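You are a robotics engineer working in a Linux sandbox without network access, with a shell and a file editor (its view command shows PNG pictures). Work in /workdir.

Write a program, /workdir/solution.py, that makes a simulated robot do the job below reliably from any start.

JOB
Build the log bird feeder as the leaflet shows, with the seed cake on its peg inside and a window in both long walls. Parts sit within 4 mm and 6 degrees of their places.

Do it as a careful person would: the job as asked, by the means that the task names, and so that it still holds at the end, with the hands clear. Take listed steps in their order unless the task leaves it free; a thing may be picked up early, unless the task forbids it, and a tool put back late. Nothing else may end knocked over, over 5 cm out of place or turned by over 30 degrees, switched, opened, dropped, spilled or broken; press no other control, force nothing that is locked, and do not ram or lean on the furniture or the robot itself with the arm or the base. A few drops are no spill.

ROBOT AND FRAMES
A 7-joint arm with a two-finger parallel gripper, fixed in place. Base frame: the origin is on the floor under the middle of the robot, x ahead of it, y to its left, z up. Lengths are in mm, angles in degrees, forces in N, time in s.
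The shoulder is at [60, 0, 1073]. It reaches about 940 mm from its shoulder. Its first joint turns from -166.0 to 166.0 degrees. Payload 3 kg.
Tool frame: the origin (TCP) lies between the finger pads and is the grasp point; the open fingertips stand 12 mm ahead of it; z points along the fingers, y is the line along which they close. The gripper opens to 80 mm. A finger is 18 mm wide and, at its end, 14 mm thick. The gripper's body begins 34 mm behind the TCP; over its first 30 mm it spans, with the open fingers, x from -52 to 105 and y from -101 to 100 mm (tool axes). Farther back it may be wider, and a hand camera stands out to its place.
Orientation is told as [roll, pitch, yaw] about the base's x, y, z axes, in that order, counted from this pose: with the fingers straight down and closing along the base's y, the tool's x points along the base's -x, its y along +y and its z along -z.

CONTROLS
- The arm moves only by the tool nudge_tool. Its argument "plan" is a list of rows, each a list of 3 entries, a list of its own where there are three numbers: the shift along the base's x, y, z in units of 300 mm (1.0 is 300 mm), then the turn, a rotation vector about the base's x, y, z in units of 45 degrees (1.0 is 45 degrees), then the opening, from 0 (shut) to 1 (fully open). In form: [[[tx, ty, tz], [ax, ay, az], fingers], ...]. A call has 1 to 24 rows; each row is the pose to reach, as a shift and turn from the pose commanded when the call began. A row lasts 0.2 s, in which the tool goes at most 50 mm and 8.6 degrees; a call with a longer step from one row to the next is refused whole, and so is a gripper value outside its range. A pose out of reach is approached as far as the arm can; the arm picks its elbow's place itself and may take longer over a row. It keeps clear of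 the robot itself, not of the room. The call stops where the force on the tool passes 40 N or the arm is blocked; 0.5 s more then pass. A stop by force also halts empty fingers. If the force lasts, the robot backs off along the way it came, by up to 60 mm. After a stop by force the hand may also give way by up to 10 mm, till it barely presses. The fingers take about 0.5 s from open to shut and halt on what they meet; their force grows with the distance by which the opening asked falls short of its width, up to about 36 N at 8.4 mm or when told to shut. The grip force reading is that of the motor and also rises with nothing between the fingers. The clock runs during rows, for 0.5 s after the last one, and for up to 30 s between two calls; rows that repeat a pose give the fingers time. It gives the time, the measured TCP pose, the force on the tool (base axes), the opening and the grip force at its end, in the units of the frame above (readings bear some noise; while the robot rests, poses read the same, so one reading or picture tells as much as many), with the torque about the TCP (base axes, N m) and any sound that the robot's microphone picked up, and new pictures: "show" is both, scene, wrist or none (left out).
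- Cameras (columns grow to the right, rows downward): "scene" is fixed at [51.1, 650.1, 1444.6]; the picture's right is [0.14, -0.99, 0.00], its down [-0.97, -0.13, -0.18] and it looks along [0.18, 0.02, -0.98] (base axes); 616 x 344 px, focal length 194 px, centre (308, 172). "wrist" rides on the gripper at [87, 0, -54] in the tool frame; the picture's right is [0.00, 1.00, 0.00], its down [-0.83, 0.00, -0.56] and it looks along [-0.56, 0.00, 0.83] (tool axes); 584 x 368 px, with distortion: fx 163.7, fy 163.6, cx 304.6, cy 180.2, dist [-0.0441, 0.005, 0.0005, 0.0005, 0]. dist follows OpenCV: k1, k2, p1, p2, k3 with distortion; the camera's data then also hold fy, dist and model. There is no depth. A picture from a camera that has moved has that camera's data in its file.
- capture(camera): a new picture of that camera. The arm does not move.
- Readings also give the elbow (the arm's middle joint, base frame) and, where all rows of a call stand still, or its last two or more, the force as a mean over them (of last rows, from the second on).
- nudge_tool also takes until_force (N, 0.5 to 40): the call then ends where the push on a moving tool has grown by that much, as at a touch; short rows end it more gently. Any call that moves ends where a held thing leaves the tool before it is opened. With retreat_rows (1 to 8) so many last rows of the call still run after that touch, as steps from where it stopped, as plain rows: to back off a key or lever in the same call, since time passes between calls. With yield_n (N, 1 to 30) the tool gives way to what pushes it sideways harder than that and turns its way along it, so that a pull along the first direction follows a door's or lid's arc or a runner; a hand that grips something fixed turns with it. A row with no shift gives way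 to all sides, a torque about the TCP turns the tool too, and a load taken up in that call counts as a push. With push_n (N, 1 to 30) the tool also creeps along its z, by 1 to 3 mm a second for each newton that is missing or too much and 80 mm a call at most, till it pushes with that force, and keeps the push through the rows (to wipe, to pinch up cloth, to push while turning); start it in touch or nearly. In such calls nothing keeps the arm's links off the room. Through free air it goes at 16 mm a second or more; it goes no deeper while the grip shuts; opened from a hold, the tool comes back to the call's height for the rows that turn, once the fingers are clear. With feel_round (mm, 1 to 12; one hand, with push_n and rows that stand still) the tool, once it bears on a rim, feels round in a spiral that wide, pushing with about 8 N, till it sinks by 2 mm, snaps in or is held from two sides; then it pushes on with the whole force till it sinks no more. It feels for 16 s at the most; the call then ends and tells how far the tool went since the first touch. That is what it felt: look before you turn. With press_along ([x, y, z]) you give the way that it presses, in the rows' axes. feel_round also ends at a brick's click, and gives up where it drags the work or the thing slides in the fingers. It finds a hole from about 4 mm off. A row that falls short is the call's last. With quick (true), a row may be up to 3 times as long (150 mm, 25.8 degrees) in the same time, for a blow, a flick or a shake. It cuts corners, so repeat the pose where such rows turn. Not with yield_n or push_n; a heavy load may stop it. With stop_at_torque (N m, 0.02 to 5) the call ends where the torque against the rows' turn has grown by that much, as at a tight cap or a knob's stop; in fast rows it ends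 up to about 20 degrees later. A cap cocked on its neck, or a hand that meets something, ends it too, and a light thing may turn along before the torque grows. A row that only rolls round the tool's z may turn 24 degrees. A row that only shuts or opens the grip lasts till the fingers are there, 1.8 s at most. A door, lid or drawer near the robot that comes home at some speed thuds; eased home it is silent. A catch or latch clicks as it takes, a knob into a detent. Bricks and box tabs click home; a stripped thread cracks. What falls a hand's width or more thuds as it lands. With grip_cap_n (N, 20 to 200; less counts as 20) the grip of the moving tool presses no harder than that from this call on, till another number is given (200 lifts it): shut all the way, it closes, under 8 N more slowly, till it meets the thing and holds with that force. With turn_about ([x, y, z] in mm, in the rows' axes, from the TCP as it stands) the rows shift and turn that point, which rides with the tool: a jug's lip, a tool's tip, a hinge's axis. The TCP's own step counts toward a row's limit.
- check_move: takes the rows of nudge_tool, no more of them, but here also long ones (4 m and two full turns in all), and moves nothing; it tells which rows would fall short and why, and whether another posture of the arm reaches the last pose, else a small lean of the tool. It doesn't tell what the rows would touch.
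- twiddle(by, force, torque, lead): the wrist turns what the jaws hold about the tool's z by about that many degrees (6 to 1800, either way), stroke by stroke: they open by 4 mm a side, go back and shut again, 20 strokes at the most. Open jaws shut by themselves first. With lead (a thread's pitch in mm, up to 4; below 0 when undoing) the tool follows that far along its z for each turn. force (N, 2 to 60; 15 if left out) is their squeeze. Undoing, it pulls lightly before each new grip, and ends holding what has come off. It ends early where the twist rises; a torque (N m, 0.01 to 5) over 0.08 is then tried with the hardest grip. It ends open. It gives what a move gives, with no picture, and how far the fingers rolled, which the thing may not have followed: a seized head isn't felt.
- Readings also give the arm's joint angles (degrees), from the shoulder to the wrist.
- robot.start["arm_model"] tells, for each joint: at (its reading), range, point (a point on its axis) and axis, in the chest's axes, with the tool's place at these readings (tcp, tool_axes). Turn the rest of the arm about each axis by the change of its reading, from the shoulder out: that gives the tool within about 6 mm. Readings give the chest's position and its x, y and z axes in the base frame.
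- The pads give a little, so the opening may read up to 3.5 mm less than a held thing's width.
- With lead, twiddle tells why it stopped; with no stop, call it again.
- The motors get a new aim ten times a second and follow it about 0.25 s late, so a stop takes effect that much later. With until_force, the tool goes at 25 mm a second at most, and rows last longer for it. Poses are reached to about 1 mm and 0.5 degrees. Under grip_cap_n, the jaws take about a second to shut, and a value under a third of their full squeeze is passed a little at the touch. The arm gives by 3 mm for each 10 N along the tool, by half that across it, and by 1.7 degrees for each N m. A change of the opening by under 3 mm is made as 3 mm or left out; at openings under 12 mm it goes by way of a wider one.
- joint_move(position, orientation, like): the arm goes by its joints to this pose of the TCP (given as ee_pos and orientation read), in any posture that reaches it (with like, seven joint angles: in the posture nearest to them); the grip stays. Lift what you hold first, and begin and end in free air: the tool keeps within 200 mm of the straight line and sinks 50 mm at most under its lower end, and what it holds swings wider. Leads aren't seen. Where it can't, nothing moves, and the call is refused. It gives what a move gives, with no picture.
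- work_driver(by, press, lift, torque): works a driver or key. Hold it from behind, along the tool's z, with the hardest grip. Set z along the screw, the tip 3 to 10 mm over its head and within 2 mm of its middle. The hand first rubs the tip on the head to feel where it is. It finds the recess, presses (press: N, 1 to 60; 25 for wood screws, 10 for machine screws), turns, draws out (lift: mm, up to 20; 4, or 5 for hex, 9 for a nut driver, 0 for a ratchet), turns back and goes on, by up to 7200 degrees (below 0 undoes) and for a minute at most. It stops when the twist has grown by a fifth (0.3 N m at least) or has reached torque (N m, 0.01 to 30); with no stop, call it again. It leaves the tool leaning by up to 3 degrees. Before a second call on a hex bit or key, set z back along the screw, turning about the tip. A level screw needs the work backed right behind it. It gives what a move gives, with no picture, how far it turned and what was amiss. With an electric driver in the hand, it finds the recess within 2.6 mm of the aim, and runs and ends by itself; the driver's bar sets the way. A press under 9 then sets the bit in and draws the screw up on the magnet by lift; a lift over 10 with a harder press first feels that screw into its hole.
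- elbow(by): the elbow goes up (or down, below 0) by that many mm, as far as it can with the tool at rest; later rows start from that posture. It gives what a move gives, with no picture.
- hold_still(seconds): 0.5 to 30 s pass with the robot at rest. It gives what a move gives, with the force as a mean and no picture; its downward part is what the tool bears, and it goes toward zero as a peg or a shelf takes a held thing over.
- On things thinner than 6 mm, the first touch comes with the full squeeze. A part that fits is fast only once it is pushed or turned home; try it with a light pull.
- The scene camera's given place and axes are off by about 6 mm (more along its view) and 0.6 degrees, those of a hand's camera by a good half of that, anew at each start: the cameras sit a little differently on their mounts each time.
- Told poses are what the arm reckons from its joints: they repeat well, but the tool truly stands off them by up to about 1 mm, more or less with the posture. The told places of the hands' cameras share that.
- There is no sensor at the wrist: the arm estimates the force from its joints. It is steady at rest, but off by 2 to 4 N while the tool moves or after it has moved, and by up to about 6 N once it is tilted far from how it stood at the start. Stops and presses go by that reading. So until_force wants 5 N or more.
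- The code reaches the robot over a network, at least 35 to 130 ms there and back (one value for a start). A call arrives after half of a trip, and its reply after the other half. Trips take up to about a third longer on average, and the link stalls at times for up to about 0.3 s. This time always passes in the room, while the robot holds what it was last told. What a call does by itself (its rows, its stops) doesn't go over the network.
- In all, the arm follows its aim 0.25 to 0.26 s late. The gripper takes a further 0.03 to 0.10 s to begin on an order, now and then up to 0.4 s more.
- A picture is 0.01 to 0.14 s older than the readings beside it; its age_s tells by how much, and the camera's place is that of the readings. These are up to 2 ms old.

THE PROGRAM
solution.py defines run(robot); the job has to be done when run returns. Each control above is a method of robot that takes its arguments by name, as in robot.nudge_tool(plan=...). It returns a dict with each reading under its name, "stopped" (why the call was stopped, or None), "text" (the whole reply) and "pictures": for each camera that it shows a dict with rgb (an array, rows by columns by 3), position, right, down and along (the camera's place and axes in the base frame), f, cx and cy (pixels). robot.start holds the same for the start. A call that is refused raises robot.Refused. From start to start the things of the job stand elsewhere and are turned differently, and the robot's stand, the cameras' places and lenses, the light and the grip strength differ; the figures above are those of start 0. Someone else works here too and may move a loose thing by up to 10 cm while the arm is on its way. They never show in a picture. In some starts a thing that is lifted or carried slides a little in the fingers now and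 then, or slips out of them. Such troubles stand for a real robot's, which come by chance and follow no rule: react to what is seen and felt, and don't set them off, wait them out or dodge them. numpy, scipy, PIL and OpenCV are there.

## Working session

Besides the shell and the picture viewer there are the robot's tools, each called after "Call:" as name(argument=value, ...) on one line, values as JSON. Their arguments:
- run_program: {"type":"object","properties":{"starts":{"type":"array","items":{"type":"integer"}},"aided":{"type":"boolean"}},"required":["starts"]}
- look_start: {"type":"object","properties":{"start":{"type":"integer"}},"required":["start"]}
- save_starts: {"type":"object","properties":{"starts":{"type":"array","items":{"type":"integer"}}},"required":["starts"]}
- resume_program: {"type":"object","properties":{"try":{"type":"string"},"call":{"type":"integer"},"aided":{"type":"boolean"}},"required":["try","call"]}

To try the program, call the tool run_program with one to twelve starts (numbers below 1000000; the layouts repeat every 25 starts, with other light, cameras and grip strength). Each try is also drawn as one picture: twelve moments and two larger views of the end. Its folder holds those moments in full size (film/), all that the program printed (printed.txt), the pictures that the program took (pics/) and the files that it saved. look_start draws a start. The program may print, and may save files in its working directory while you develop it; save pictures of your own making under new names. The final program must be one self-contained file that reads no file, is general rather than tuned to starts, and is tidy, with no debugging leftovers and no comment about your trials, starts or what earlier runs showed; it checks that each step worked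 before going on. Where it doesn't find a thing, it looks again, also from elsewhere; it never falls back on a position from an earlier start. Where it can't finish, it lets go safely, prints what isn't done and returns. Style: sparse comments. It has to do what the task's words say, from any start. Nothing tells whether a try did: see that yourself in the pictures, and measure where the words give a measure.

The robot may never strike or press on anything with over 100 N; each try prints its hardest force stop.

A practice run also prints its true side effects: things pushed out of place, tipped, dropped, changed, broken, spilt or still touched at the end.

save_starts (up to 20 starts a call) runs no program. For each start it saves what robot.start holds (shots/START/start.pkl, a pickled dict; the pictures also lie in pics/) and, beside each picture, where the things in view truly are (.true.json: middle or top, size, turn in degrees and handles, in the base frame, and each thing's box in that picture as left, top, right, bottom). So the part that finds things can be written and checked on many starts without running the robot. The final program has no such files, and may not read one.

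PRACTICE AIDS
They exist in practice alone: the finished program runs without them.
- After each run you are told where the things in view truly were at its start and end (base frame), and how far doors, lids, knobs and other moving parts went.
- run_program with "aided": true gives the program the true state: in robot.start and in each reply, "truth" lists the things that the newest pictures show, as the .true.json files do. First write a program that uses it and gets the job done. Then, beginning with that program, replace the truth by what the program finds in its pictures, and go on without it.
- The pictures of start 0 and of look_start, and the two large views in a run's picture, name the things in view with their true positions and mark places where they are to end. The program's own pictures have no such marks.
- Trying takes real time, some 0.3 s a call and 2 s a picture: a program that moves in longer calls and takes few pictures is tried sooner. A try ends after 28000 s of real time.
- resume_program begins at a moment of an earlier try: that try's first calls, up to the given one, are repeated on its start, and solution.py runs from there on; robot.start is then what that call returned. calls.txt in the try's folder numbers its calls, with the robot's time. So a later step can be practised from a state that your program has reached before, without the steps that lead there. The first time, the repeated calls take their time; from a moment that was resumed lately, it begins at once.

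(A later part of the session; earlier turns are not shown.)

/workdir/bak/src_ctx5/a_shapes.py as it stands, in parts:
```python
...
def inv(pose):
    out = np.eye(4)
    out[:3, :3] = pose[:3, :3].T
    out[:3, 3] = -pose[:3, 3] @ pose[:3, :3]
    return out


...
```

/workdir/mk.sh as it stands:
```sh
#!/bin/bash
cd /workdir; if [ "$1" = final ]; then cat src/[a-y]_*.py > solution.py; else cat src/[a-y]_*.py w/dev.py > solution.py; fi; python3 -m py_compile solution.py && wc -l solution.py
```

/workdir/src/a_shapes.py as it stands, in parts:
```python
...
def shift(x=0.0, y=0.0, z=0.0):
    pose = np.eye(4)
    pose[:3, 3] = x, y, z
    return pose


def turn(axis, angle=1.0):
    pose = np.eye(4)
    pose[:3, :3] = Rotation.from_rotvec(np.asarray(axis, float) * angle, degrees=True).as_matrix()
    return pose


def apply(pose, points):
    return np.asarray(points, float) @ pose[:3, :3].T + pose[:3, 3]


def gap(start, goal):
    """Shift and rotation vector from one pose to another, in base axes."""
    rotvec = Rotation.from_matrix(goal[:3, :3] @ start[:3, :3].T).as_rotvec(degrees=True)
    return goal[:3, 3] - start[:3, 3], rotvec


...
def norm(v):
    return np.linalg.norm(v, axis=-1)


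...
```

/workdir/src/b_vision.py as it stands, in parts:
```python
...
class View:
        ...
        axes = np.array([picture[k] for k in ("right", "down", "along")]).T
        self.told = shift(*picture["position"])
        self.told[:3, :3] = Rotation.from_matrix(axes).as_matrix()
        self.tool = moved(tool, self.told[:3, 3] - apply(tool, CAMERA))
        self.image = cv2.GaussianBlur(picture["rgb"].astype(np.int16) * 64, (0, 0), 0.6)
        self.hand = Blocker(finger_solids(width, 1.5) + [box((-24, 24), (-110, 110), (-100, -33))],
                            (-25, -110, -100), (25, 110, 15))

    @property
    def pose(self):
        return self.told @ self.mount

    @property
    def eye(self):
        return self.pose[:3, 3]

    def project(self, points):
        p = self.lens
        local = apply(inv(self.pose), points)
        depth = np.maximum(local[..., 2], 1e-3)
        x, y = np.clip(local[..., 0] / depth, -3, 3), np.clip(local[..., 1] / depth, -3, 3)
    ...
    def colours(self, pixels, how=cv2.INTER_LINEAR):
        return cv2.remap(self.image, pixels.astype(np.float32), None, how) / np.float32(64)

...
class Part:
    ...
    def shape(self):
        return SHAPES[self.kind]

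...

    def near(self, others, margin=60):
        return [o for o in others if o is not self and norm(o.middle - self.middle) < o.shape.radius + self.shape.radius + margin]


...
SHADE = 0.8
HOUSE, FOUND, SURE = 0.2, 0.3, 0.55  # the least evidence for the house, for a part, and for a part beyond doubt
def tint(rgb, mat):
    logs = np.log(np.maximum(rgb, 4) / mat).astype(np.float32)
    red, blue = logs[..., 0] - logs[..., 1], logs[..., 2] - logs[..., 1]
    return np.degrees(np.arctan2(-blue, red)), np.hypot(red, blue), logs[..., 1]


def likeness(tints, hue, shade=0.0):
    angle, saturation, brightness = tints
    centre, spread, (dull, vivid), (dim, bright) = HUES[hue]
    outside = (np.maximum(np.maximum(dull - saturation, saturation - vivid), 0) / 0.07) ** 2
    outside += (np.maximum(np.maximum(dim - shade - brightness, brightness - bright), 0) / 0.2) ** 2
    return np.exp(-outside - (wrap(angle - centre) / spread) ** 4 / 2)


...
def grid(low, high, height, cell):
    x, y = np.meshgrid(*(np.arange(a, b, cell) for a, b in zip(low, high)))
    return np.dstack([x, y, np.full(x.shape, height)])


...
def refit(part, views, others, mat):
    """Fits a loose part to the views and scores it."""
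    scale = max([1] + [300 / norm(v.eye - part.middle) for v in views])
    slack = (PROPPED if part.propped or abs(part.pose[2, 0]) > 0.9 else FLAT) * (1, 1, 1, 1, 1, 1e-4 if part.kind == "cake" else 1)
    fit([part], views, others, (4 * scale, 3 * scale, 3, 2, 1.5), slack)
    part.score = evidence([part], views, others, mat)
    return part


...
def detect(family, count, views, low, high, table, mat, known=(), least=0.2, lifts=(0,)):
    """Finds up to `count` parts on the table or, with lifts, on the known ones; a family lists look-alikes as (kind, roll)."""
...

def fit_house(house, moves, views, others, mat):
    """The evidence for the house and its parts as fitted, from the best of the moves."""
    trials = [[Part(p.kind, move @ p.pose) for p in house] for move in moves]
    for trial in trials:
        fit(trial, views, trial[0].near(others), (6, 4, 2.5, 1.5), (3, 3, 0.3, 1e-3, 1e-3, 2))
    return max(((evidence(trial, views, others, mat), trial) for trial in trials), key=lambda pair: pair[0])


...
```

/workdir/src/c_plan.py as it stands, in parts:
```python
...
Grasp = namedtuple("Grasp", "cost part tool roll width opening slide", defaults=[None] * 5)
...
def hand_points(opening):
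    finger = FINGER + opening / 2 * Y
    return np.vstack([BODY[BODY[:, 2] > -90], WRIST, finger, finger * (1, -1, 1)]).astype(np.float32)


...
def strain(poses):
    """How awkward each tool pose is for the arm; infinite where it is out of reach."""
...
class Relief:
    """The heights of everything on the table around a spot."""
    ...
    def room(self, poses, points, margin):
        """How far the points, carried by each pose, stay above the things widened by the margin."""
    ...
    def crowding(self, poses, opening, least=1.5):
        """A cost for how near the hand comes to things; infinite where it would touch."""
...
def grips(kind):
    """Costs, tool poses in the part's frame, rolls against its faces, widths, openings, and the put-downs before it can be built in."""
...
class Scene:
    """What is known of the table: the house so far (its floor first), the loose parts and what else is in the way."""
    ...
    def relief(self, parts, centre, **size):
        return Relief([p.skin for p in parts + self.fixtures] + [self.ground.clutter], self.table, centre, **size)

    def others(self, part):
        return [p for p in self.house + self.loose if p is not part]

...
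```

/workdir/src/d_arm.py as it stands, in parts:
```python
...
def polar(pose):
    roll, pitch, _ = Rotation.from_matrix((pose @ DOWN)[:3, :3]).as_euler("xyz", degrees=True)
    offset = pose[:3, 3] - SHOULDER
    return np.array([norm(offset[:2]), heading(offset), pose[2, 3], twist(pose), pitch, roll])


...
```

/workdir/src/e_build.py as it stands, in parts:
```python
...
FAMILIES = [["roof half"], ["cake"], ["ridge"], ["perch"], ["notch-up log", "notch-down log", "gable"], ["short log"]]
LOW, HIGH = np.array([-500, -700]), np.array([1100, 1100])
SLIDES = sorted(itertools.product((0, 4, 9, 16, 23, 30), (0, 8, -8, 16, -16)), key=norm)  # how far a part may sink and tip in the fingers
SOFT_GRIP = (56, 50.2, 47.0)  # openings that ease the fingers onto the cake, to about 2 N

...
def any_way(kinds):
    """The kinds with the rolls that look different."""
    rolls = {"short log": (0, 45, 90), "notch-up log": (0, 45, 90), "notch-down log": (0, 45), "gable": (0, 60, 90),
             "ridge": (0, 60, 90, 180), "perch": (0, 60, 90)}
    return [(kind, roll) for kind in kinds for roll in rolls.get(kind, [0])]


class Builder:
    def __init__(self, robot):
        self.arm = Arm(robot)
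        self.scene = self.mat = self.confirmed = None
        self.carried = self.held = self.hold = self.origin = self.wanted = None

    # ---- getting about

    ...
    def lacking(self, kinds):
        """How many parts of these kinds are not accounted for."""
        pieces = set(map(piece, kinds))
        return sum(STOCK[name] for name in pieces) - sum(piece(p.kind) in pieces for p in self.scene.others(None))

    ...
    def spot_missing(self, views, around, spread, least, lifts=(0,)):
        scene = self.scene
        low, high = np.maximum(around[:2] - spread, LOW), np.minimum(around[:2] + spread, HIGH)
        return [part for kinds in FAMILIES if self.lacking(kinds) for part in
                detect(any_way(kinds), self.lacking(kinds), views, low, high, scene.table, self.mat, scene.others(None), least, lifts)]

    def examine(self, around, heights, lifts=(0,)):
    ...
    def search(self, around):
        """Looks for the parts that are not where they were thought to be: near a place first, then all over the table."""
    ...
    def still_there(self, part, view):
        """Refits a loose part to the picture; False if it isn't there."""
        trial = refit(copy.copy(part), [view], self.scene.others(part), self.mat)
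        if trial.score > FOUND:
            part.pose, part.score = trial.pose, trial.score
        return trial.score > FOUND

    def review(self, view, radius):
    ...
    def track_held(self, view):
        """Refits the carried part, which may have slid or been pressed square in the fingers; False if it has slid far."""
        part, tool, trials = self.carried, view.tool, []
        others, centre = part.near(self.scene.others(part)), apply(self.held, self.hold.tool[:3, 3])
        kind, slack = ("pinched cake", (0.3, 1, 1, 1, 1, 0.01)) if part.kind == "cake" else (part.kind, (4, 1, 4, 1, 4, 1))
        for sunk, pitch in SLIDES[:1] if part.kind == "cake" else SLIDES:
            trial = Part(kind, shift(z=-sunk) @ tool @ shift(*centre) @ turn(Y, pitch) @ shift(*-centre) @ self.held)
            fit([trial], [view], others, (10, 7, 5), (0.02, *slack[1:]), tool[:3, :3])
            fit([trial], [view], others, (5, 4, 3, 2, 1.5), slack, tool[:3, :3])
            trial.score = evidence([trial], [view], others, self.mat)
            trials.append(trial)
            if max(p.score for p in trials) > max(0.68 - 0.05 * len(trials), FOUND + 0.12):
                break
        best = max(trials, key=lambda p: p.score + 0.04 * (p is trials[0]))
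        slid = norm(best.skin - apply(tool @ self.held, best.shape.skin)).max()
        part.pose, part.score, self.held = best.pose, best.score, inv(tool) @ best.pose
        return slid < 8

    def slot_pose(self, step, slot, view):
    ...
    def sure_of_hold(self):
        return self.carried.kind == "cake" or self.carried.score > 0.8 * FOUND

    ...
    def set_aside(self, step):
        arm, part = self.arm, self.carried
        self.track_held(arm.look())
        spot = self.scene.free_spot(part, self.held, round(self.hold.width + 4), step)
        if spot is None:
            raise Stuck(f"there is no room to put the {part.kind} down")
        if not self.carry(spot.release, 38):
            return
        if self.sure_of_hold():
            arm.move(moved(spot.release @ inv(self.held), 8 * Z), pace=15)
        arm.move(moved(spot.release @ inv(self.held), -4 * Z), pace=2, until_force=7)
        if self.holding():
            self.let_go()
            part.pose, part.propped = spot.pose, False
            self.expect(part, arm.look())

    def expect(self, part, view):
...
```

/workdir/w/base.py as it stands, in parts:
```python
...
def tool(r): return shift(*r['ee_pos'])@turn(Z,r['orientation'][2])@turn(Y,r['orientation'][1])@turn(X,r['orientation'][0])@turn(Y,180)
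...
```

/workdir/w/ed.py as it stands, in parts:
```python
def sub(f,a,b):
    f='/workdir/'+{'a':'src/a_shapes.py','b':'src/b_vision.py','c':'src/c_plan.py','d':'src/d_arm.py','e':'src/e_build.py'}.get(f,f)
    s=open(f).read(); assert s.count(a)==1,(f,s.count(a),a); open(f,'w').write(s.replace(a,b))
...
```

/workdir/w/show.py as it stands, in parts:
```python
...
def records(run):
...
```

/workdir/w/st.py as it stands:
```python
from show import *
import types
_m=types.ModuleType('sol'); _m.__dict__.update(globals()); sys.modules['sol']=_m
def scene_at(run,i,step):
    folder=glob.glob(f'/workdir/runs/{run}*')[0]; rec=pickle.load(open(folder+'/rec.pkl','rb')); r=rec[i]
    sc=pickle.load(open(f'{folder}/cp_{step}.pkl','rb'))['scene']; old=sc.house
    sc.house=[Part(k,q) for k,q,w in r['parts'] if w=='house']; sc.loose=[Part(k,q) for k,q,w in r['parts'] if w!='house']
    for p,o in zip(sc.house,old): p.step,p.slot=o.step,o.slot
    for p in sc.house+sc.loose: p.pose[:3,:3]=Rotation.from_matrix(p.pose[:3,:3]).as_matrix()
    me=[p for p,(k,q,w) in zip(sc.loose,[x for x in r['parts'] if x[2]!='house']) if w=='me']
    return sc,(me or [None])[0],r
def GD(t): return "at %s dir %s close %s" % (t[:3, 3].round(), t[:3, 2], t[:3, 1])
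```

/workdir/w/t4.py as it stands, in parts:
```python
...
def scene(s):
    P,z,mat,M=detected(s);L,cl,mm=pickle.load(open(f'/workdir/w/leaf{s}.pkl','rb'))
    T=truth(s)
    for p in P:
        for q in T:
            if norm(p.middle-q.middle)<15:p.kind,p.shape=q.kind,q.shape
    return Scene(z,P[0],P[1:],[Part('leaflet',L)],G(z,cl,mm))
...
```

```bash
cd /workdir/w; cp -r ../src ../bak/src_ctx10a; cat ed.py; cat t23.py; cat > e1.py <<'E'
from ed import *
sub('b','''    def near(self, others, margin=60):''','''    @property
    def standing(self):
        return abs(self.pose[2, 0]) > 0.9

    def near(self, others, margin=60):''')
sub('b','part.propped or abs(part.pose[2, 0]) > 0.9 else','part.propped or part.standing else')
sub('b','''def fit_house(house,''','''def trace(part, views, others, mat):
    """A part that was left standing on end, wherever the pictures show it best near there."""
    offsets, spots = grid((-120, -120), (121, 121), 0, 4).reshape(-1, 3), apply(part.pose, part.shape.spots[::8])
    match = sum(likeness(tint(v.colours(v.project(spots + offsets[:, None])), mat), part.shape.hues[0], SHADE).mean(1) for v in views)
    middle = part.middle + offsets[np.argmax(match - norm(offsets) / 1e3)]
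    trials = [Part(part.kind, shift(*middle) @ turn(Z, yaw) @ shift(*-part.middle) @ part.pose) for yaw in range(-45, 46, 15)]
    return max((refit(trial, views, others, mat) for trial in trials), key=lambda p: p.score)


def fit_house(house,''')
sub('e','''SLIDES = sorted(itertools.product((0, 4, 9, 16, 23, 30), (0, 8, -8, 16, -16)), key=norm)  # how far a part may sink and tip in the fingers
''','''# How far a part may sink, tip and shift lengthwise in the fingers.
SLIDES = (sorted(itertools.product((0, 4, 9, 16, 23, 30), (0, 8, -8, 16, -16), [0]), key=norm)
          + [(0, 0, d * along) for along in range(10, 121, 10) for d in (1, -1)])
''')
sub('e','''self.origin = self.wanted = None
''','''self.origin = self.wanted = None
        self.stood = []
''')
sub('e','''        return [part for kinds in FAMILIES if self.lacking(kinds) for part in
                detect(any_way(kinds), self.lacking(kinds), views, low, high, scene.table, self.mat, scene.others(None), least, lifts)]
''','''        found = [trace(part, views, scene.others(None), self.mat) for part in self.stood if self.lacking([part.kind])]
        for kinds in filter(self.lacking, FAMILIES):
            found += detect(any_way(kinds), self.lacking(kinds), views, low, high, scene.table, self.mat, scene.others(None), least, lifts)
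        return [part for part in found if part.score > least]
''')
sub('e','''        if trial.score > FOUND:
            part.pose, part.score = trial.pose, trial.score
        return trial.score > FOUND
''','''        there = trial.score > (FOUND / 2 if part.standing else FOUND)
        if there:
            part.pose, part.score = trial.pose, trial.score
        return there
''')
sub('e','''        for sunk, pitch in SLIDES[:1] if part.kind == "cake" else SLIDES:
            trial = Part(kind, shift(z=-sunk) @ tool @ shift(*centre) @ turn(Y, pitch) @ shift(*-centre) @ self.held)
''','''        for sunk, pitch, along in SLIDES[:1] if part.kind == "cake" else SLIDES:
            trial = Part(kind, shift(z=-sunk) @ tool @ shift(*centre) @ turn(Y, pitch) @ shift(*-centre) @ self.held @ shift(along))
''')
sub('e','''        slid = norm(best.skin - apply(tool @ self.held, best.shape.skin)).max()
        part.pose, part.score, self.held = best.pose, best.score, inv(tool) @ best.pose
        return slid < 8
''','''        before, part.score = apply(tool @ self.held, best.shape.skin), best.score
        if not self.sure_of_hold():
            return True
        part.pose, self.held = best.pose, inv(tool) @ best.pose
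        return norm(best.skin - before).max() < 8
''')
sub('e','''            part.pose, part.propped = spot.pose, False
''','''            part.pose, part.propped = spot.pose, False
            self.stood = [copy.copy(part)] if part.standing else self.stood
''')
E
python3 e1.py
```

```text
def sub(f,a,b):
    f='/workdir/'+{'a':'src/a_shapes.py','b':'src/b_vision.py','c':'src/c_plan.py','d':'src/d_arm.py','e':'src/e_build.py'}.get(f,f)
    s=open(f).read(); assert s.count(a)==1,(f,s.count(a),a); open(f,'w').write(s.replace(a,b))
def between(f,a,b,new):
    f='/workdir/'+{'a':'src/a_shapes.py','b':'src/b_vision.py','c':'src/c_plan.py','d':'src/d_arm.py','e':'src/e_build.py'}.get(f,f)
    s=open(f).read(); assert s.count(a)==1,(f,s.count(a),a); i=s.index(a); j=s.index(b,i+1) if b else len(s); open(f,'w').write(s[:i]+new+s[j:])
from st import *
import re,sys,collections
def V6(a, b): d = inv(a) @ b; return np.concatenate(gap(np.eye(4), d))
R=collections.defaultdict(list)
for folder in sorted(f for a in sys.argv[1:] for f in glob.glob(f'/workdir/runs/{a}*')):
    run=os.path.basename(folder); rec,get=records(run); items=[]
    for l in open(folder+'/log.txt'):
        m=re.search(r'pick .* at \[(.*?)\]',l)
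        if m: at=np.array(m.group(1).split(),float)
        m=re.search(r'  held ([\d.]+) \[(.*?)\]',l)
        if m: items.append([float(m.group(1)),np.array(m.group(2).split(),float),at,None])
        m=re.search(r'(inserted|INSERT FAILED) (.*)',l)
        if m and float(m.group(2))<2.7: items[-1][3]=float(m.group(2))
    for i,(s,d,at,lv) in zip([i for i,r in enumerate(rec) if r['tag']=='held'],items):
        if lv is None: continue
        r,v,P=get(i); me=[p for p,x in zip(P,r['parts']) if x[2]=='me'][0]; after=me.pose.copy()
        b=Builder.__new__(Builder); b.mat=r['mat']; b.carried=me; b.scene=Scene(r['table'],P[0],[],None); b.scene.loose=P[1:]
        b.held=inv(v.tool)@after@inv(shift(*d[:3])@turn(d[3:])); b.hold=Grasp(0,me,shift(*at))
        t=time.time(); b.track_held(v); e=V6(after,me.pose); R[me.kind].append((lv,lv+e[2],s,me.score,time.time()-t))
        if abs(e).max()>0.7: print(run,i,me.kind,s,'%.2f'%me.score,'level',lv,'old',d,'change',e)
for k,v in R.items():
    v=np.array(v); print(k,len(v),'old',np.percentile(v[:,0],[0,5,50,95,100]),'new',np.percentile(v[:,1],[0,5,50,95,100]),'time %.2f'%v[:,4].mean())
```

```bash
cd /workdir/w; cat > t26.py <<'E'
from st import *
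import re,sys,collections
def V6(a, b): d = inv(a) @ b; return np.concatenate(gap(np.eye(4), d))
n=0
for folder in sorted(f for a in sys.argv[1:] for f in glob.glob(f'/workdir/runs/{a}*')):
    run=os.path.basename(folder); rec,get=records(run); items=[]
    for l in open(folder+'/log.txt'):
        m=re.search(r'pick .* at \[(.*?)\]',l)
        if m: at=np.array(m.group(1).split(),float)
        m=re.search(r'  held ([\d.]+) \[(.*?)\]',l)
        if m: items.append([float(m.group(1)),np.array(m.group(2).split(),float),at,None])
    for i,(s,d,at,lv) in zip([i for i,r in enumerate(rec) if r['tag']=='held'],items):
        if s>0.44: continue
        r,v,P=get(i); me=[p for p,x in zip(P,r['parts']) if x[2]=='me'][0]; after=me.pose.copy()
        if me.kind=='cake': continue
        n+=1
        b=Builder.__new__(Builder); b.mat=r['mat']; b.carried=me; b.scene=Scene(r['table'],P[0],[],None); b.scene.loose=P[1:]
        b.held=inv(v.tool)@after@inv(shift(*d[:3])@turn(d[3:])); b.hold=Grasp(0,me,shift(*at))
        t=time.time(); b.track_held(v); e=V6(after,v.tool@b.held)
        if abs(e).max()>1.5: print(run,i,me.kind,s,'%.2f'%me.score,'old',d,'change',e,'%.1fs'%(time.time()-t))
print(n)
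E
(OMP_NUM_THREADS=1 python3 t26.py 045 > o1.txt 2>&1 &  OMP_NUM_THREADS=1 python3 t26.py 044 > o2.txt 2>&1; wait); cat o1.txt o2.txt
cat > t27.py <<'E'
from show import *
rec,get=records('045_start453')
r,v,P=get(60); me=[p for p,(k,q,w) in zip(P,r['parts']) if w=='me'][0]; O=[p for p in P if p is not me]
V=[get(i)[1] for i in (62,63,64,65)]
rng=np.random.default_rng(0)
for k in range(10):
    d=np.append(rng.uniform(-70,70,2),0); yaw=rng.uniform(-40,40)
    p=Part(me.kind,shift(*me.middle+d)@turn(Z,yaw)@shift(*-me.middle)@me.pose)
    for views in (V[:1],V):
        t0=time.time(); t=trace(p,views,O,r['mat']); print(len(views),'%.2f'%t.score,np.concatenate(gap(me.pose,t.pose)),'%.1fs'%(time.time()-t0),end=' | ')
    print()
E
OMP_NUM_THREADS=1 python3 t27.py
```

```text
045_start470 51 notch-down log 0.16 0.61 old [-4.64  0.44 -9.04 -0.69 15.59  0.27] change [-83.35  -0.57 -13.76  -0.4  -15.43   0.22] 1.1s
045_start470 52 notch-down log 0.23 0.27 old [ -3.77  -0.1  -15.28   0.08  16.85   0.31] change [-75.3    0.77  -9.33  -0.37 -19.39  -1.14] 1.3s
045_start470 53 notch-down log 0.06 0.13 old [-1.96  0.58  4.37  0.63 -2.52  0.27] change [ 1.76 -0.64 -4.45 -0.63  2.52 -0.27] 1.0s
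045_start470 55 notch-down log 0.12 0.13 old [ -4.51  -0.43 -29.17   0.05  12.83  -0.29] change [ -2.08   0.46  29.44  -0.05 -12.83   0.29] 1.1s
045_start470 56 notch-down log 0.12 0.31 old [  3.39   0.34 -15.04   0.93   6.25  -0.12] change [113.58   4.69  31.3   -1.    -7.24   0.08] 1.0s
045_start470 57 notch-down log 0.16 0.22 old [-3.48 -0.03 -2.12 -0.14 12.51  0.07] change [  2.94   0.02   2.82   0.14 -12.51  -0.07] 0.9s
045_start470 58 notch-down log 0.19 0.23 old [-3.65 -0.06 -0.76 -2.48  4.81 -0.03] change [ 3.57  0.02  1.07  2.48 -4.81  0.03] 0.9s
045_start470 59 notch-down log 0.18 0.18 old [-0.84 -0.44  2.89 -1.34 -3.02 -0.22] change [ 0.69  0.51 -2.92  1.34  3.02  0.22] 1.0s
38
044_start445 26 short log 0.34 0.67 old [ 0.38  0.29 -8.14  0.45 -2.63 -0.11] change [-0.83 -0.2  -3.34 -0.57  2.81 -0.03] 0.1s
044_start445 67 gable 0.14 0.40 old [-2.63 -0.87 -6.81  1.47  2.69 -0.45] change [  2.22   2.69 -23.08   1.75  -2.37  -0.02] 1.1s
044_start445 69 gable 0.12 0.38 old [-1.4  -0.31  0.14 -0.04  0.55  0.18] change [  1.64   1.81 -21.99   0.18  -0.46   0.31] 1.2s
044_start445 71 gable 0.14 0.42 old [-1.18  0.19 -1.64 -0.12  3.04  0.04] change [  2.37   0.74 -15.33  -1.01  -2.85  -0.19] 0.3s
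044_start445 73 gable 0.17 0.40 old [-2.03  0.97  1.21  0.7   2.56  0.34] change [  2.96  -0.78 -17.13  -2.1   -1.91  -1.03] 1.2s
044_start445 75 gable 0.17 0.32 old [-0.08 -0.52  1.62 -0.71 -0.71 -0.17] change [  2.8    0.08 -17.62  -1.29  -3.02  -0.86] 1.2s
044_start445 76 gable 0.11 0.48 old [-0.9  -0.94 -0.23 -0.61  2.09 -0.72] change [  3.44   1.29 -17.78  -0.78  -2.81  -0.43] 0.2s
14
1 0.16 [ 10.73   1.23   5.13  -1.98   0.92 -37.38] 0.1s | 4 0.61 [-0.16  0.61  0.82  0.13 -0.09  0.43] 0.5s | 
1 0.20 [-2.83 -1.23  6.51 -0.72  0.72 24.79] 0.1s | 4 0.61 [-0.15  0.6   0.82  0.12 -0.09  0.42] 0.5s | 
1 0.18 [-1.39 -0.06  6.79 -1.13  1.54 22.35] 0.1s | 4 0.61 [-0.15  0.6   0.83  0.12 -0.09  0.36] 0.4s | 
1 0.15 [ 19.55  -5.65   2.39  -2.39  -0.04 -87.11] 0.1s | 4 0.61 [-0.13  0.61  0.83  0.13 -0.08  0.29] 0.4s | 
1 0.65 [-0.16  0.51  0.32  0.   -0.02  0.71] 0.1s | 4 0.61 [-0.15  0.61  0.83  0.13 -0.09  0.35] 0.5s | 
1 0.18 [-2.47 -1.    7.51 -0.75  0.98 23.8 ] 0.1s | 4 0.61 [-0.15  0.61  0.83  0.13 -0.08  0.37] 0.5s | 
1 0.13 [ 18.7   -5.13   2.93  -2.91  -0.33 -85.43] 0.1s | 4 0.61 [-0.16  0.6   0.82  0.12 -0.09  0.47] 0.4s | 
1 0.31 [ 0.08  0.86  2.94 -0.6   0.27  0.8 ] 0.1s | 4 0.61 [-0.14  0.61  0.83  0.13 -0.09  0.32] 0.4s | 
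1 0.15 [-4.04 -6.73  5.07 -0.46  2.54 66.03] 0.1s | 4 0.61 [-0.12  0.62  0.83  0.12 -0.08  0.25] 0.4s | 
1 0.24 [-6.87 -5.56  2.8  -0.54  0.46 52.01] 0.1s | 4 0.61 [-0.13  0.61  0.83  0.13 -0.09  0.29] 0.4s | 
```

```bash
cd /workdir; ./mk.sh; echo "045_start453 4" > resume.txt
```

```text
1959 solution.py
```

Call:
resume_program(try="045_start453", call=187)

```text
start 453: the program ran to its end; ended at 582 s after 180 calls; force stops 0; side effects: none; picture: runs/046_start453/film.png
truly, at the start (base frame, mm): feeder floor middle [530.0, 122.0, 758.0], turned 90.0 degrees; seed cake middle [664.0, -88.0, 752.0], turned -11.0 degrees; short log middle [215.0, 404.0, 752.0], turned 51.0 degrees; short log middle [216.0, 333.0, 752.0], turned 48.0 degrees; window log middle [381.0, 658.0, 752.0], turned 68.0 degrees; window log middle [413.0, 543.0, 752.0], turned 62.0 degrees; short log middle [129.0, 424.0, 752.0], turned 30.0 degrees; short log middle [282.0, 268.0, 752.0], turned 18.0 degrees; window log middle [404.0, 429.0, 752.0], turned 51.0 degrees; window log middle [434.0, 397.0, 752.0], turned 45.0 degrees; short log middle [345.0, 215.0, 752.0], turned 48.0 degrees; short log middle [378.0, 195.0, 752.0], turned 45.0 degrees; gable middle [471.0, 384.0, 764.0], turned 43.0 degrees; roof half middle [748.0, 32.0, 750.0], turned -34.0 degrees; gable middle [671.0, 277.0, 764.0], turned -42.0 degrees; roof half middle [945.0, -9.0, 750.0], turned -50.0 degrees
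truly, at the end (base frame, mm): feeder floor middle [531.0, 123.0, 758.0], turned 90.0 degrees; seed cake middle [516.0, 123.0, 768.0], turned 135.0 degrees; short log middle [516.0, 181.0, 793.0], turned 0.0 degrees; short log middle [516.0, 181.0, 768.0], turned 0.0 degrees; window log middle [560.0, 123.0, 780.0], turned 90.0 degrees; window log middle [472.0, 123.0, 780.0], turned 90.0 degrees; short log middle [516.0, 65.0, 793.0], turned 0.0 degrees; short log middle [516.0, 65.0, 768.0], turned 0.0 degrees; window log middle [472.0, 123.0, 805.0], turned 90.0 degrees; window log middle [560.0, 123.0, 805.0], turned -90.0 degrees; short log middle [516.0, 180.0, 817.0], turned 0.0 degrees; short log middle [517.0, 65.0, 817.0], turned 0.0 degrees; gable middle [538.0, 292.0, 749.0], turned 46.0 degrees; roof half middle [748.0, 32.0, 750.0], turned -34.0 degrees; gable middle [473.0, 122.0, 842.0], turned -90.0 degrees; roof half middle [945.0, -9.0, 750.0], turned -50.0 degrees
Stopped: there is no room to put the gable down. Not built in: 1 x gable, 1 x ridge, 2 x roof half.
real 708 s, 41 pictures
```

```bash
cd /workdir; echo "045_start470 4" > resume.txt; ls runs | tail -2
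```

```text
045_start470
046_start453
```

Call:
resume_program(try="045_start470", call=197)

```text
start 470: the program ran to its end; ended at 694 s after 233 calls; force stops 0; side effects: none; picture: runs/047_start470/film.png
truly, at the start (base frame, mm): feeder floor middle [475.0, 324.0, 758.0], turned 79.0 degrees; seed cake middle [551.0, 144.0, 752.0], turned -57.0 degrees; short log middle [37.0, 468.0, 752.0], turned -45.0 degrees; short log middle [112.0, 561.0, 752.0], turned 58.0 degrees; window log middle [287.0, 766.0, 752.0], turned -54.0 degrees; window log middle [172.0, 684.0, 752.0], turned -57.0 degrees; short log middle [162.0, 482.0, 752.0], turned 45.0 degrees; short log middle [206.0, 439.0, 752.0], turned 48.0 degrees; window log middle [269.0, 615.0, 752.0], turned 40.0 degrees; window log middle [300.0, 584.0, 752.0], turned 44.0 degrees; short log middle [235.0, 408.0, 752.0], turned 45.0 degrees; short log middle [303.0, 252.0, 752.0], turned -33.0 degrees; gable middle [353.0, 539.0, 764.0], turned 44.0 degrees; roof half middle [681.0, 225.0, 750.0], turned 135.0 degrees; gable middle [335.0, 435.0, 764.0], turned 55.0 degrees; roof half middle [814.0, 147.0, 750.0], turned -25.0 degrees
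truly, at the end (base frame, mm): feeder floor middle [474.0, 324.0, 758.0], turned 79.0 degrees; short log middle [448.0, 271.0, 817.0], turned -11.0 degrees; short log middle [469.0, 385.0, 817.0], turned 169.0 degrees; window log middle [416.0, 336.0, 780.0], turned -101.0 degrees; short log middle [448.0, 271.0, 793.0], turned 169.0 degrees; short log middle [470.0, 385.0, 793.0], turned 169.0 degrees; window log middle [416.0, 336.0, 805.0], turned 79.0 degrees; short log middle [448.0, 271.0, 768.0], turned 169.0 degrees; short log middle [471.0, 384.0, 768.0], turned 169.0 degrees; gable middle [415.0, 336.0, 842.0], turned 79.0 degrees; roof half middle [447.0, 267.0, 854.0], turned -101.0 degrees; gable middle [502.0, 319.0, 842.0], turned 79.0 degrees; roof half middle [470.0, 388.0, 854.0], turned 79.0 degrees; ridge beam middle [459.0, 327.0, 866.0], turned -11.0 degrees; leaflet middle [691.0, 558.0, 873.0], turned -58.0 degrees
The bird feeder is built.
real 998 s, 55 pictures
```

```bash
cd /workdir/w; cat sum.sh; ./sum.sh 046; ./sum.sh 047
```

```text
#!/bin/bash
# sum.sh RUN: the notable lines of each try
for d in /workdir/runs/$1_*; do echo "## $(basename $d) $(grep '=== STEP' $d/log.txt | tail -1 | cut -c1-40) rings $(grep -c ' ring ' $d/log.txt) | $(tail -1 $d/log.txt)"; grep -E 'STOP|FAILED|NOT SEATED|ASIDE|SEARCH|GONE|BACK OFF|SOUND|False|Error|SLID|DRAG|ROLL|CHECK|MOVED' $d/log.txt | grep -vE 'SLID cake|left the tool.* 4[5-8]\.[0-9]$' | sed 's/; the commanded pose is now the measured one//' | cut -c1-${W:-190} | head -${H:-14}; done
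## 046_start453  328  521  607 === STEP 7 gable rings 1 |  367  582  708 END pics 41
 210  352  322   SET ASIDE
 212  353  325 STOP stopped in row 4: the held thing left the tool [380.4, 348.7, 849.7] [0.8, 0.1, -1.0] 0.0
 212  353  325   TRAVEL FAILED [463.76  55.12 804.64 -25.14 -10.15  -3.66] [474.11  47.52 849.93  -3.62 -10.3   -7.9 ] [34.9, 11.0, 9.7, 146.2, -38.4, 15.9, 37.5] []
 213  354  326   SEARCH [('notch-up log', 1)] [433.98 397.85 835.58]
 215  355  330    spotted 1 (260, 0.55, (0,)) [('notch-up log', array([417., 402., 749.]), 0.74, array([-0.,  1., -0.]), False)]
 215  355  330   SEARCHED [('notch-up log', array([417., 402., 749.]), 0.74, array([-0.,  1., -0.]), False)] missing []
 222  372  347   SET ASIDE
 238  402  396   SET ASIDE
 287  468  513 STOP stopped in row 3: the held thing left the tool [366.5, 183.0, 789.6] [0.1, -0.9, -2.4] 0.0
 288  469  514   SEARCH [('short log', 1)] [378.73 196.14 781.98]
 290  471  518    spotted 1 (260, 0.55, (0,)) [('short log', array([378., 197., 752.]), 0.84, array([-0.,  0.,  1.]), False)]
 290  471  518   SEARCHED [('short log', array([378., 197., 752.]), 0.84, array([-0.,  0.,  1.]), False)] missing []
 290  471  518   PICK FAILED 80.0
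 352  554  661 STOP stopped in row 8: the held thing left the tool [530.3, 269.3, 914.6] [0.2, 0.7, -2.3] 0.0
## 047_start470  422  680  984 === STEP 10 end rings 8 |  430  694  998 END pics 55
 222  365  435   SLID notch-down log 0.65 [-89.19  -0.84   0.12  -0.42  -0.16   0.95]
 222  365  435   SET ASIDE
 257  416  535 STOP stopped in row 8: the held thing left the tool [219.8, 539.8, 874.7] [-0.7, 1.1, -0.2] 0.0
 257  416  535 SOUND thud
 257  416  535   TRAVEL FAILED [563.1   43.32 868.9  125.89  -0.2   -0.2 ] [563.99  73.47 874.3   14.93  -0.1    0.3 ] [72.0, 19.3, 1.4, 124.7, -0.3, 36.0, -14.8] []
 258  417  535   SEARCH [('short log', 1)] [220.35 540.39 866.6 ]
 260  418  539    spotted 1 (260, 0.55, (0,)) [('short log', array([183., 553., 752.]), 0.67, array([-0.,  0.,  1.]), False)]
 260  418  539   SEARCHED [('short log', array([183., 553., 752.]), 0.67, array([-0.,  0.,  1.]), False)] missing []
 336  521  707 STOP stopped in row 3: the held thing left the tool [313.0, 404.8, 796.8] [-0.5, 1.7, 0.5] 0.0
 337  522  708   SEARCH [('notch-up log', 1)] [335.81 434.12 794.1 ]
 345  535  744    spotted 4 (260, 0.4, (0, 25, 60, 95)) [('gable', array([339., 431., 764.]), 0.74, array([0., 0., 1.]), False)]
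 345  535  744   SEARCHED [('gable', array([339., 431., 764.]), 0.74, array([0., 0., 1.]), False)] missing []
 345  535  744   PICK FAILED 80.0
```

```bash
cd /workdir/w; tail -28 ../runs/046_start453/log.txt | cut -c1-200; cat st.py; python3 show.py 046_start453 | tr '|' '\n' | tail -8 | tr '\n' '|'; sed -n 14,62p ../src/c_plan.py
```

```text
 333  529  618   grip 17.6 41.6
 336  534  629   held 0.53 [ 0.63  0.3  -1.91 -0.03  1.14  0.12] w 17.6
 338  535  631   held 0.50 [-0.38 -0.03 -0.14  0.05  0.36 -0.07] w 17.6
 338  535  631   house True [0.5] [ 0.09  0.02 -0.41  0.    0.   -0.01]
 338  535  631   slot [-0.12  0.42  0.   -0.   -0.   -0.15]
 340  537  634   insert from [-0.71  0.02  9.2   0.12  0.2   0.38]
 341  538  637      down [-0.36  0.22 -0.91  0.12  0.3   0.38] [-0.8, 1.6, 0.3]
 341  538  637   inserted -0.9
 345  542  643   house True [0.54] [ 0.01 -0.34  0.39  0.    0.    0.13]
 345  542  643   slot [-0.11  0.36  0.   -0.   -0.   -0.1 ]
 345  542  643     seat gable 0.57 [ 0.32 -0.61 -0.26  0.02 -0.21  0.18] 1.1
 345  542  643   seated 0.57 [ 0.2  -0.25  0.   -0.   -0.    0.08]
 345  542  643 pick gable [471. 385. 765.] c0.0 at [ 0.  0. 26.] dir [ 0.  0. -1.] close [0. 1. 0.] open 40
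 347  546  650   there True gable 0.54 [ 0.12 -0.43 -0.   -0.   -0.   -0.35]
 350  551  655   grip 17.6 42.3
 352  554  661 STOP stopped in row 8: the held thing left the tool; the commanded pose is now the measured one [530.3, 269.3, 914.6] [0.2, 0.7, -2.3] 0.0
 352  554  661 SOUND thud
 352  554  661   TRAVEL FAILED [515.74  13.92 887.49  76.24   0.1   -0.1 ] [542.21  29.95 914.35  34.55  -0.    -0.1 ] [5.6, 13.1, 24.2, 128.5, -8.5, 39.8, -28.7] []
 353  555  661   SEARCH [('notch-up log', 1)] [529.66 270.35 913.22]
 355  556  665    spotted 1 (260, 0.55, (0,)) [('gable', array([542., 294., 749.]), 0.77, array([-0.,  1.,  0.]), False)]
 355  556  665   SEARCHED [('gable', array([542., 294., 749.]), 0.77, array([-0.,  1.,  0.]), False)] missing []
 355  556  665 pick gable [542. 294. 749.] c63.5 at [18.  8. 24.] dir [ 0. -1. -0.] close [ 0.  0. -1.] open 69
 357  560  670   there True gable 0.75 [ 0.15  0.    0.24  0.   -0.2  -0.  ]
 360  564  675   grip 44.9 41.7
 361  566  677   SET ASIDE
 362  566  679   held 0.13 [ 0.  0.  0.  0.  0. -0.] w 44.9
 362  566  679   SLID gable 0.13 [ 0.  0.  0.  0.  0. -0.]
 367  582  708 END pics 41
from show import *
import types
_m=types.ModuleType('sol'); _m.__dict__.update(globals()); sys.modules['sol']=_m
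def scene_at(run,i,step):
    folder=glob.glob(f'/workdir/runs/{run}*')[0]; rec=pickle.load(open(folder+'/rec.pkl','rb')); r=rec[i]
    sc=pickle.load(open(f'{folder}/cp_{step}.pkl','rb'))['scene']; old=sc.house
    sc.house=[Part(k,q) for k,q,w in r['parts'] if w=='house']; sc.loose=[Part(k,q) for k,q,w in r['parts'] if w!='house']
    for p,o in zip(sc.house,old): p.step,p.slot=o.step,o.slot
    for p in sc.house+sc.loose: p.pose[:3,:3]=Rotation.from_matrix(p.pose[:3,:3]).as_matrix()
    me=[p for p,(k,q,w) in zip(sc.loose,[x for x in r['parts'] if x[2]!='house']) if w=='me']
    return sc,(me or [None])[0],r
def GD(t): return "at %s dir %s close %s" % (t[:3, 3].round(), t[:3, 2], t[:3, 1])
 45 held gable | 46 slot gable | 47 slot  | 48 seated gable | 49 there gable | 50 spot gable | 51 there gable | 52 held gable|def lengthwise(height):
    return [shift(0, y, height) for y in (44, -44)]


# Each step has a kind, its places on the floor and the step that it rests on.
STEPS = [("cake", [shift(0, 0, 15)], None), ("short log", across(16.2), None), ("notch-up log", lengthwise(28.5), 1),
         ("short log", across(40.7), 2), ("notch-down log", lengthwise(53), 3), ("short log", across(65.2), 4),
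         ("perch", [shift(0, -88, 15)], None), ("gable", lengthwise(77.5), 5), ("ridge", [shift(0, 0, 106) @ turn(Z, 90)], 7),
         ("roof half", [roof_slot(0), roof_slot(180)], 7)]

# How wide each kind is in the fingers, how far from its middle it rests, how deep its seat is, and how high it may read when home.
Build = namedtuple("Build", "width span depth play")
BUILD = {"cake": Build(49.6, 0, 20, 1), "short log": Build(18, 44, 6, 1), "notch-up log": Build(18, 58, 6, 1),
         "notch-down log": Build(18, 58, 6, 1), "perch": Build(9.6, 40, 12, 1.4), "gable": Build(18, 58, 6, 0.2),
         "ridge": Build(13.6, 44, 21, 1.3), "roof half": Build(11.3, 44, 22, 1)}
Rest = namedtuple("Rest", "regrasps pose release")
STOCK = Counter(piece(kind) for kind, slots, _ in STEPS for _ in slots)

# The peg or post by which a part is turned up from its side: where and at what angle it is pinched, and its width.
PIVOTS = {"gable": ((46.5, 7, 54.6), 70, 6), "perch": ((40, 10, 10.2), 65, 15.8)}


@functools.cache
def rests(kind):
    """The ways that a part can lie: the regrasps to get it upright, its pose, and a pose from which it settles into that."""
    ways = [(0, 0, 0, 0)]
    if piece(kind) in ("short log", "window log", "ridge"):
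        rolls = (90, -90, 180) if kind == "ridge" else (90, -90, 180, 45, -45, 135, -135)
        ways += [(1, 0, 90, 0), (1, 0, -90, 0)] + [(2, roll, 0, 0) for roll in rolls]
    elif kind in PIVOTS:
        ways += [(0, 0, 0, 15), (0, 0, 0, -15), (1, 90, 0, 0), (1, -90, 0, 0)]
    return [Rest(regrasps, resting(kind, roll, pitch), resting(kind, roll + lean, pitch)) for regrasps, roll, pitch, lean in ways]


def best_rest(kind, tool, opening):
    """The way nearest to upright in which the part can be put down from this hold; long parts are stood on end on the way."""
    for rest in rests(kind):
        if (rest.release @ tool)[2, 2] < -UPRIGHT:
            lowest = apply(rest.release @ tool, hand_points(opening))[:, 2].min()
            if lowest > -3:
                return rest._replace(release=moved(rest.release, max(1 - lowest, 0) * Z))
    return Rest(3, None, None)


def variants(kind):
    """The ways to bring a part into its slot, as poses in the slot's frame with their costs."""
    if kind == "roof half":
        return [(inv(roof_slot(0)) @ roof_slot(0, raised), raised / 2) for raised in (0, 6, 12)]
    return [(turn(Z, angle), 0) for angle in range(0, 360, 15 if kind == "cake" else 180)]
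```

```bash
cd /workdir/w; K=1.5 C=0,330,100,500 N=2 python3 show.py 046_start453 50 51 52; cat > t28.py <<'E'
from st import *
sc,me,r=scene_at('046_start453',51,7)
print(me.kind,me.middle,[(p.kind,p.middle) for p in sc.loose])
costs, poses, rolls, widths, openings, detours = grips('gable')
around, itself = sc.relief(sc.others(me), me.middle), Relief([me.skin], sc.table, me.middle, 200)
P=me.pose@poses
for k in range(len(costs)):
    if P[k,2,2]<-0.3 and (widths[k]<8 or k%7==0) and itself.room(P[k:k+1],hand_points(openings[k]),0)[0]>0:
        print(k,'%.1f'%costs[k],detours[k],widths[k],GD(poses[k]),'strain',strain(P[k:k+1]),'crowd',around.crowding(P[k:k+1],openings[k]),polar(P[k]))
E
OMP_NUM_THREADS=1 python3 t28.py | cut -c1-220 | head -40; sed -n 80,132p ../src/c_plan.py
```

```text
gable [542.   294.31 748.98] [('roof half', array([944.64,  -8.6 , 749.68])), ('roof half', array([748.2 ,  32.7 , 749.68])), ('ridge', array([ 632.39, -139.5 ,  759.78])), ('gable', array([542.  , 294.31, 748.98]))]
11305 2.0 2 47.4 at [18.  5. 24.] dir [ 0. -1. -0.] close [ 0.  0. -1.] strain [0.] crowd [4.] [581.2   32.14 753.58  21.06   0.     0.  ]
11312 2.3 2 49.1 at [ 0.  5. 25.] dir [ 0. -1. -0.] close [ 0. -0.  1.] strain [2.27] crowd [6.27] [564.75  31.41 753.58 201.8   -0.    -0.  ]
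11326 2.5 2 47.4 at [18.  8. 24.] dir [ 0. -1. -0.] close [ 0. -0.  1.] strain [2.24] crowd [3.24] [581.2   32.14 756.58 201.06  -0.    -0.  ]
11333 2.6 2 49.1 at [ 0.  6. 25.] dir [ 0.17 -0.98 -0.  ] close [ 0.  0. -1.] strain [0.] crowd [inf] [564.75  31.41 754.96  21.8  -10.     0.  ]
11340 2.7 2 44.0 at [-27.   5.  22.] dir [ 0. -1. -0.] close [ 0. -0.  1.] strain [inf] crowd [inf] [538.8   30.59 753.58 202.62  -0.    -0.  ]
11347 2.7 2 49.1 at [-9.  6. 25.] dir [-0.17 -0.98 -0.  ] close [ 0.  0. -1.] strain [0.] crowd [inf] [556.41  31.06 754.96  22.14  10.     0.  ]
11354 2.7 2 49.1 at [ 9.  6. 25.] dir [ 0.17 -0.98 -0.  ] close [ 0. -0.  1.] strain [2.26] crowd [6.26] [573.12  31.74 754.96 201.46  10.    -0.  ]
11375 3.0 2 49.1 at [-18.   6.  25.] dir [ 0.17 -0.98 -0.  ] close [ 0.  0. -1.] strain [0.] crowd [inf] [548.08  30.71 754.96  22.5  -10.     0.  ]
11389 3.0 2 49.1 at [ 9.  9. 25.] dir [ 0.17 -0.98 -0.  ] close [ 0.  0. -1.] strain [0.] crowd [inf] [573.12  31.74 757.96  21.46 -10.     0.  ]
11396 3.0 2 44.0 at [-27.   8.  22.] dir [ 0. -1. -0.] close [ 0. -0.  1.] strain [inf] crowd [inf] [538.8   30.59 756.58 202.62  -0.    -0.  ]
11403 3.2 2 49.1 at [ 9.  9. 25.] dir [-0.17 -0.98 -0.  ] close [ 0.  0. -1.] strain [0.] crowd [1.] [573.12  31.74 757.96  21.46  10.     0.  ]
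11417 3.2 2 44.0 at [27.  6. 22.] dir [ 0.17 -0.98 -0.  ] close [ 0.  0. -1.] strain [0.] crowd [4.] [589.01  32.61 754.96  20.59 -10.     0.  ]
11438 3.5 2 44.8 at [-27.   9.  22.] dir [ 0.17 -0.98 -0.  ] close [ 0. -0.  1.] strain [inf] crowd [inf] [538.95  30.55 757.96 202.65  10.    -0.  ]
11445 3.7 2 44.0 at [27.  9. 22.] dir [ 0.17 -0.98 -0.  ] close [ 0.  0. -1.] strain [0.] crowd [1.] [589.01  32.61 757.96  20.59 -10.     0.  ]
11452 3.8 2 47.6 at [-36.   6.  24.] dir [-0.17 -0.98 -0.  ] close [ 0. -0.  1.] strain [inf] crowd [inf] [531.2   30.04 754.96 203.17 -10.    -0.  ]
11459 3.8 2 49.1 at [18.  9. 25.] dir [-0.17 -0.98 -0.  ] close [ 0.  0. -1.] strain [0.] crowd [1.] [581.5   32.07 757.96  21.14  10.     0.  ]
11473 3.8 2 47.6 at [-36.   6.  24.] dir [ 0.17 -0.98 -0.  ] close [ 0.  0. -1.] strain [0.] crowd [inf] [531.2   30.04 754.96  23.17 -10.     0.  ]
11480 3.9 2 49.1 at [-9.  8. 25.] dir [ 0. -1. -0.] close [ 0. -0.  1.] strain [inf] crowd [inf] [556.41  31.06 756.58 202.14  -0.    -0.  ]
11487 4.1 2 47.4 at [-18.  11.  24.] dir [ 0. -1. -0.] close [ 0.  0. -1.] strain [0.] crowd [inf] [547.76  30.79 759.58  22.42   0.     0.  ]
11522 4.3 2 49.1 at [-9.  7. 25.] dir [ 0.34 -0.94 -0.  ] close [ 0. -0.  1.] strain [inf] crowd [inf] [556.41  31.06 755.94 202.14  20.    -0.  ]
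11543 4.6 2 49.1 at [-18.   7.  25.] dir [ 0.34 -0.94 -0.  ] close [ 0. -0.  1.] strain [inf] crowd [inf] [548.08  30.71 755.94 202.5   20.    -0.  ]
11564 4.9 2 44.8 at [27.  7. 22.] dir [ 0.34 -0.94 -0.  ] close [ 0. -0.  1.] strain [2.27] crowd [6.27] [589.15  32.58 755.94 200.63  20.    -0.  ]
11599 5.5 2 49.1 at [-9. 10. 25.] dir [ 0.34 -0.94 -0.  ] close [-0.  0. -1.] strain [0.79] crowd [inf] [556.41  31.06 758.94  22.14 -20.     0.  ]
11613 5.6 2 49.1 at [ 0. 12. 25.] dir [ 0.17 -0.98 -0.  ] close [ 0.  0. -1.] strain [0.] crowd [inf] [564.75  31.41 760.96  21.8  -10.     0.  ]
11620 5.6 2 47.6 at [45.  6. 24.] dir [-0.17 -0.98 -0.  ] close [ 0. -0.  1.] strain [2.21] crowd [6.21] [606.51  33.05 754.96 200.15 -10.    -0.  ]
11627 5.6 2 49.1 at [-9. 12. 25.] dir [-0.17 -0.98 -0.  ] close [ 0.  0. -1.] strain [0.] crowd [inf] [556.41  31.06 760.96  22.14  10.     0.  ]
11634 5.6 2 49.1 at [ 9. 12. 25.] dir [ 0.17 -0.98 -0.  ] close [ 0. -0.  1.] strain [2.26] crowd [2.26] [573.12  31.74 760.96 201.46  10.    -0.  ]
11662 5.8 2 47.2 at [18. 12. 24.] dir [ 0.17 -0.98 -0.  ] close [ 0. -0.  1.] strain [2.24] crowd [2.24] [581.17  32.15 760.96 201.06  10.    -0.  ]
11683 6.1 2 44.8 at [-27.  12.  22.] dir [ 0.17 -0.98 -0.  ] close [ 0.  0. -1.] strain [0.] crowd [inf] [538.95  30.55 760.96  22.65 -10.     0.  ]
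11697 6.2 2 49.1 at [-18.  12.  25.] dir [ 0.17 -0.98 -0.  ] close [ 0.  0. -1.] strain [0.] crowd [inf] [548.08  30.71 760.96  22.5  -10.     0.  ]
11704 6.2 2 49.1 at [ 0. 11. 25.] dir [ 0. -1. -0.] close [ 0. -0.  1.] strain [2.27] crowd [2.27] [564.75  31.41 759.58 201.8   -0.    -0.  ]
11718 6.3 2 49.1 at [ 9. 11. 25.] dir [ 0. -1. -0.] close [ 0. -0.  1.] strain [2.26] crowd [2.26] [573.12  31.74 759.58 201.46  -0.    -0.  ]
11732 6.6 2 48.5 at [18. 10. 24.] dir [ 0.34 -0.94 -0.  ] close [-0.  0. -1.] strain [0.16] crowd [inf] [581.39  32.09 758.94  21.11 -20.     0.  ]
11760 7.0 2 49.1 at [ 9.  7. 25.] dir [ 0.5  -0.87 -0.  ] close [ 0. -0.  1.] strain [6.01] crowd [inf] [573.12  31.74 756.47 201.46  30.    -0.  ]
11774 7.2 2 24.1 at [72.  6. 12.] dir [ 0.17 -0.98 -0.  ] close [ 0. -0.  1.] strain [2.13] crowd [6.13] [628.14  34.91 754.96 198.3   10.    -0.  ]
11788 7.3 2 47.6 at [36. 10. 24.] dir [ 0.34 -0.94 -0.  ] close [ 0. -0.  1.] strain [2.22] crowd [3.22] [598.07  32.75 758.94 200.45  20.    -0.  ]
11802 7.6 2 47.6 at [-45.   9.  24.] dir [ 0.17 -0.98 -0.  ] close [ 0. -0.  1.] strain [inf] crowd [inf] [522.94  29.65 757.96 203.55  10.    -0.  ]
11809 7.6 2 46.0 at [-27.   7.  23.] dir [ 0.5  -0.87 -0.  ] close [ 0. -0.  1.] strain [inf] crowd [inf] [539.18  30.49 756.47 202.71  30.    -0.  ]
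11816 7.7 2 23.7 at [-72.   5.  12.] dir [ 0. -1. -0.] close [ 0. -0.  1.] strain [inf] crowd [inf] [493.42  29.67 753.58 203.54  -0.    -0.  ]
@functools.lru_cache(64)
def hand_points(opening):
    finger = FINGER + opening / 2 * Y
    return np.vstack([BODY[BODY[:, 2] > -90], WRIST, finger, finger * (1, -1, 1)]).astype(np.float32)


def twist(poses):
    """The hand's yaw against the line from the shoulder, in the range that the wrist turns through."""
    return wrap(heading(-poses[..., :2, 0].T) - heading((poses[..., :3, 3] - SHOULDER).T) - 45) + 45


def strain(poses):
    """How awkward each tool pose is for the arm; infinite where it is out of reach."""
    axis = poses[:, :3, 2]
    back = SHOULDER - (poses[:, :3, 3] - 207 * axis)
    along, outward = (back * axis).sum(1), -back[:, :2] / norm(back[:, :2])[:, None]
    stretch, wrung = np.hypot(along, norm(back - along[:, None] * axis) - 88), abs(twist(poses) - 45)
    forearm = 77.8 - np.degrees(np.arctan2(back[:, 2], norm(back[:, :2]) - 88)) - corner(FOREARM, stretch, UPPER_ARM)
    folded = np.degrees(np.arctan2((axis[:, :2] * outward).sum(1), -axis[:, 2])) - forearm
    cost = np.maximum(abs(stretch - 460) - 220, 0) / 10 + np.maximum(wrung - 100, 0) / 25 + np.maximum(folded, 0) / 4
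    return np.where((stretch > 190) & (stretch < 710) & (wrung < 157) & (axis[:, 2] < -UPRIGHT), cost, np.inf)


class Relief:
    """The heights of everything on the table around a spot."""

    def __init__(self, clouds, table, centre, extent=300, cell=1.0):
        self.low, self.cell, self.widened = np.float32(centre[:2] - extent), cell, {}
        self.heights = np.full((int(2 * extent / cell),) * 2, table, np.float32)
        points = np.vstack(clouds)
        points = points[(abs(points[:, :2] - centre[:2]) < extent - cell).all(1)]
        np.maximum.at(self.heights, self.index(points), np.float32(points[:, 2]))

    def index(self, points):
        cells = np.clip((points[..., :2] - self.low) / self.cell, 0, len(self.heights) - 1).astype(np.int32)
        return cells[..., 0], cells[..., 1]

    def room(self, poses, points, margin):
        """How far the points, carried by each pose, stay above the things widened by the margin."""
        if margin not in self.widened:
            x, y = np.meshgrid(*[np.arange(-(margin // self.cell), margin // self.cell + 1) * self.cell] * 2)
            self.widened[margin] = cv2.dilate(self.heights, np.uint8(np.hypot(x, y) <= margin))
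        poses = np.float32(poses)
        world = np.float32(points) @ poses[:, :3, :3].transpose(0, 2, 1) + poses[:, None, :3, 3]
        return (world[..., 2] - self.widened[margin][self.index(world)]).min(1)

    def crowding(self, poses, opening, least=1.5):
        """A cost for how near the hand comes to things; infinite where it would touch."""
        cost, points = strain(poses), hand_points(opening)
        for margin, price in ((least, np.inf), (3, 3), (6, 1)):
            open_ = np.nonzero(np.isfinite(cost))[0]
            cost[open_[self.room(poses[open_], points, margin) < margin - 0.1]] += price
        return cost
```

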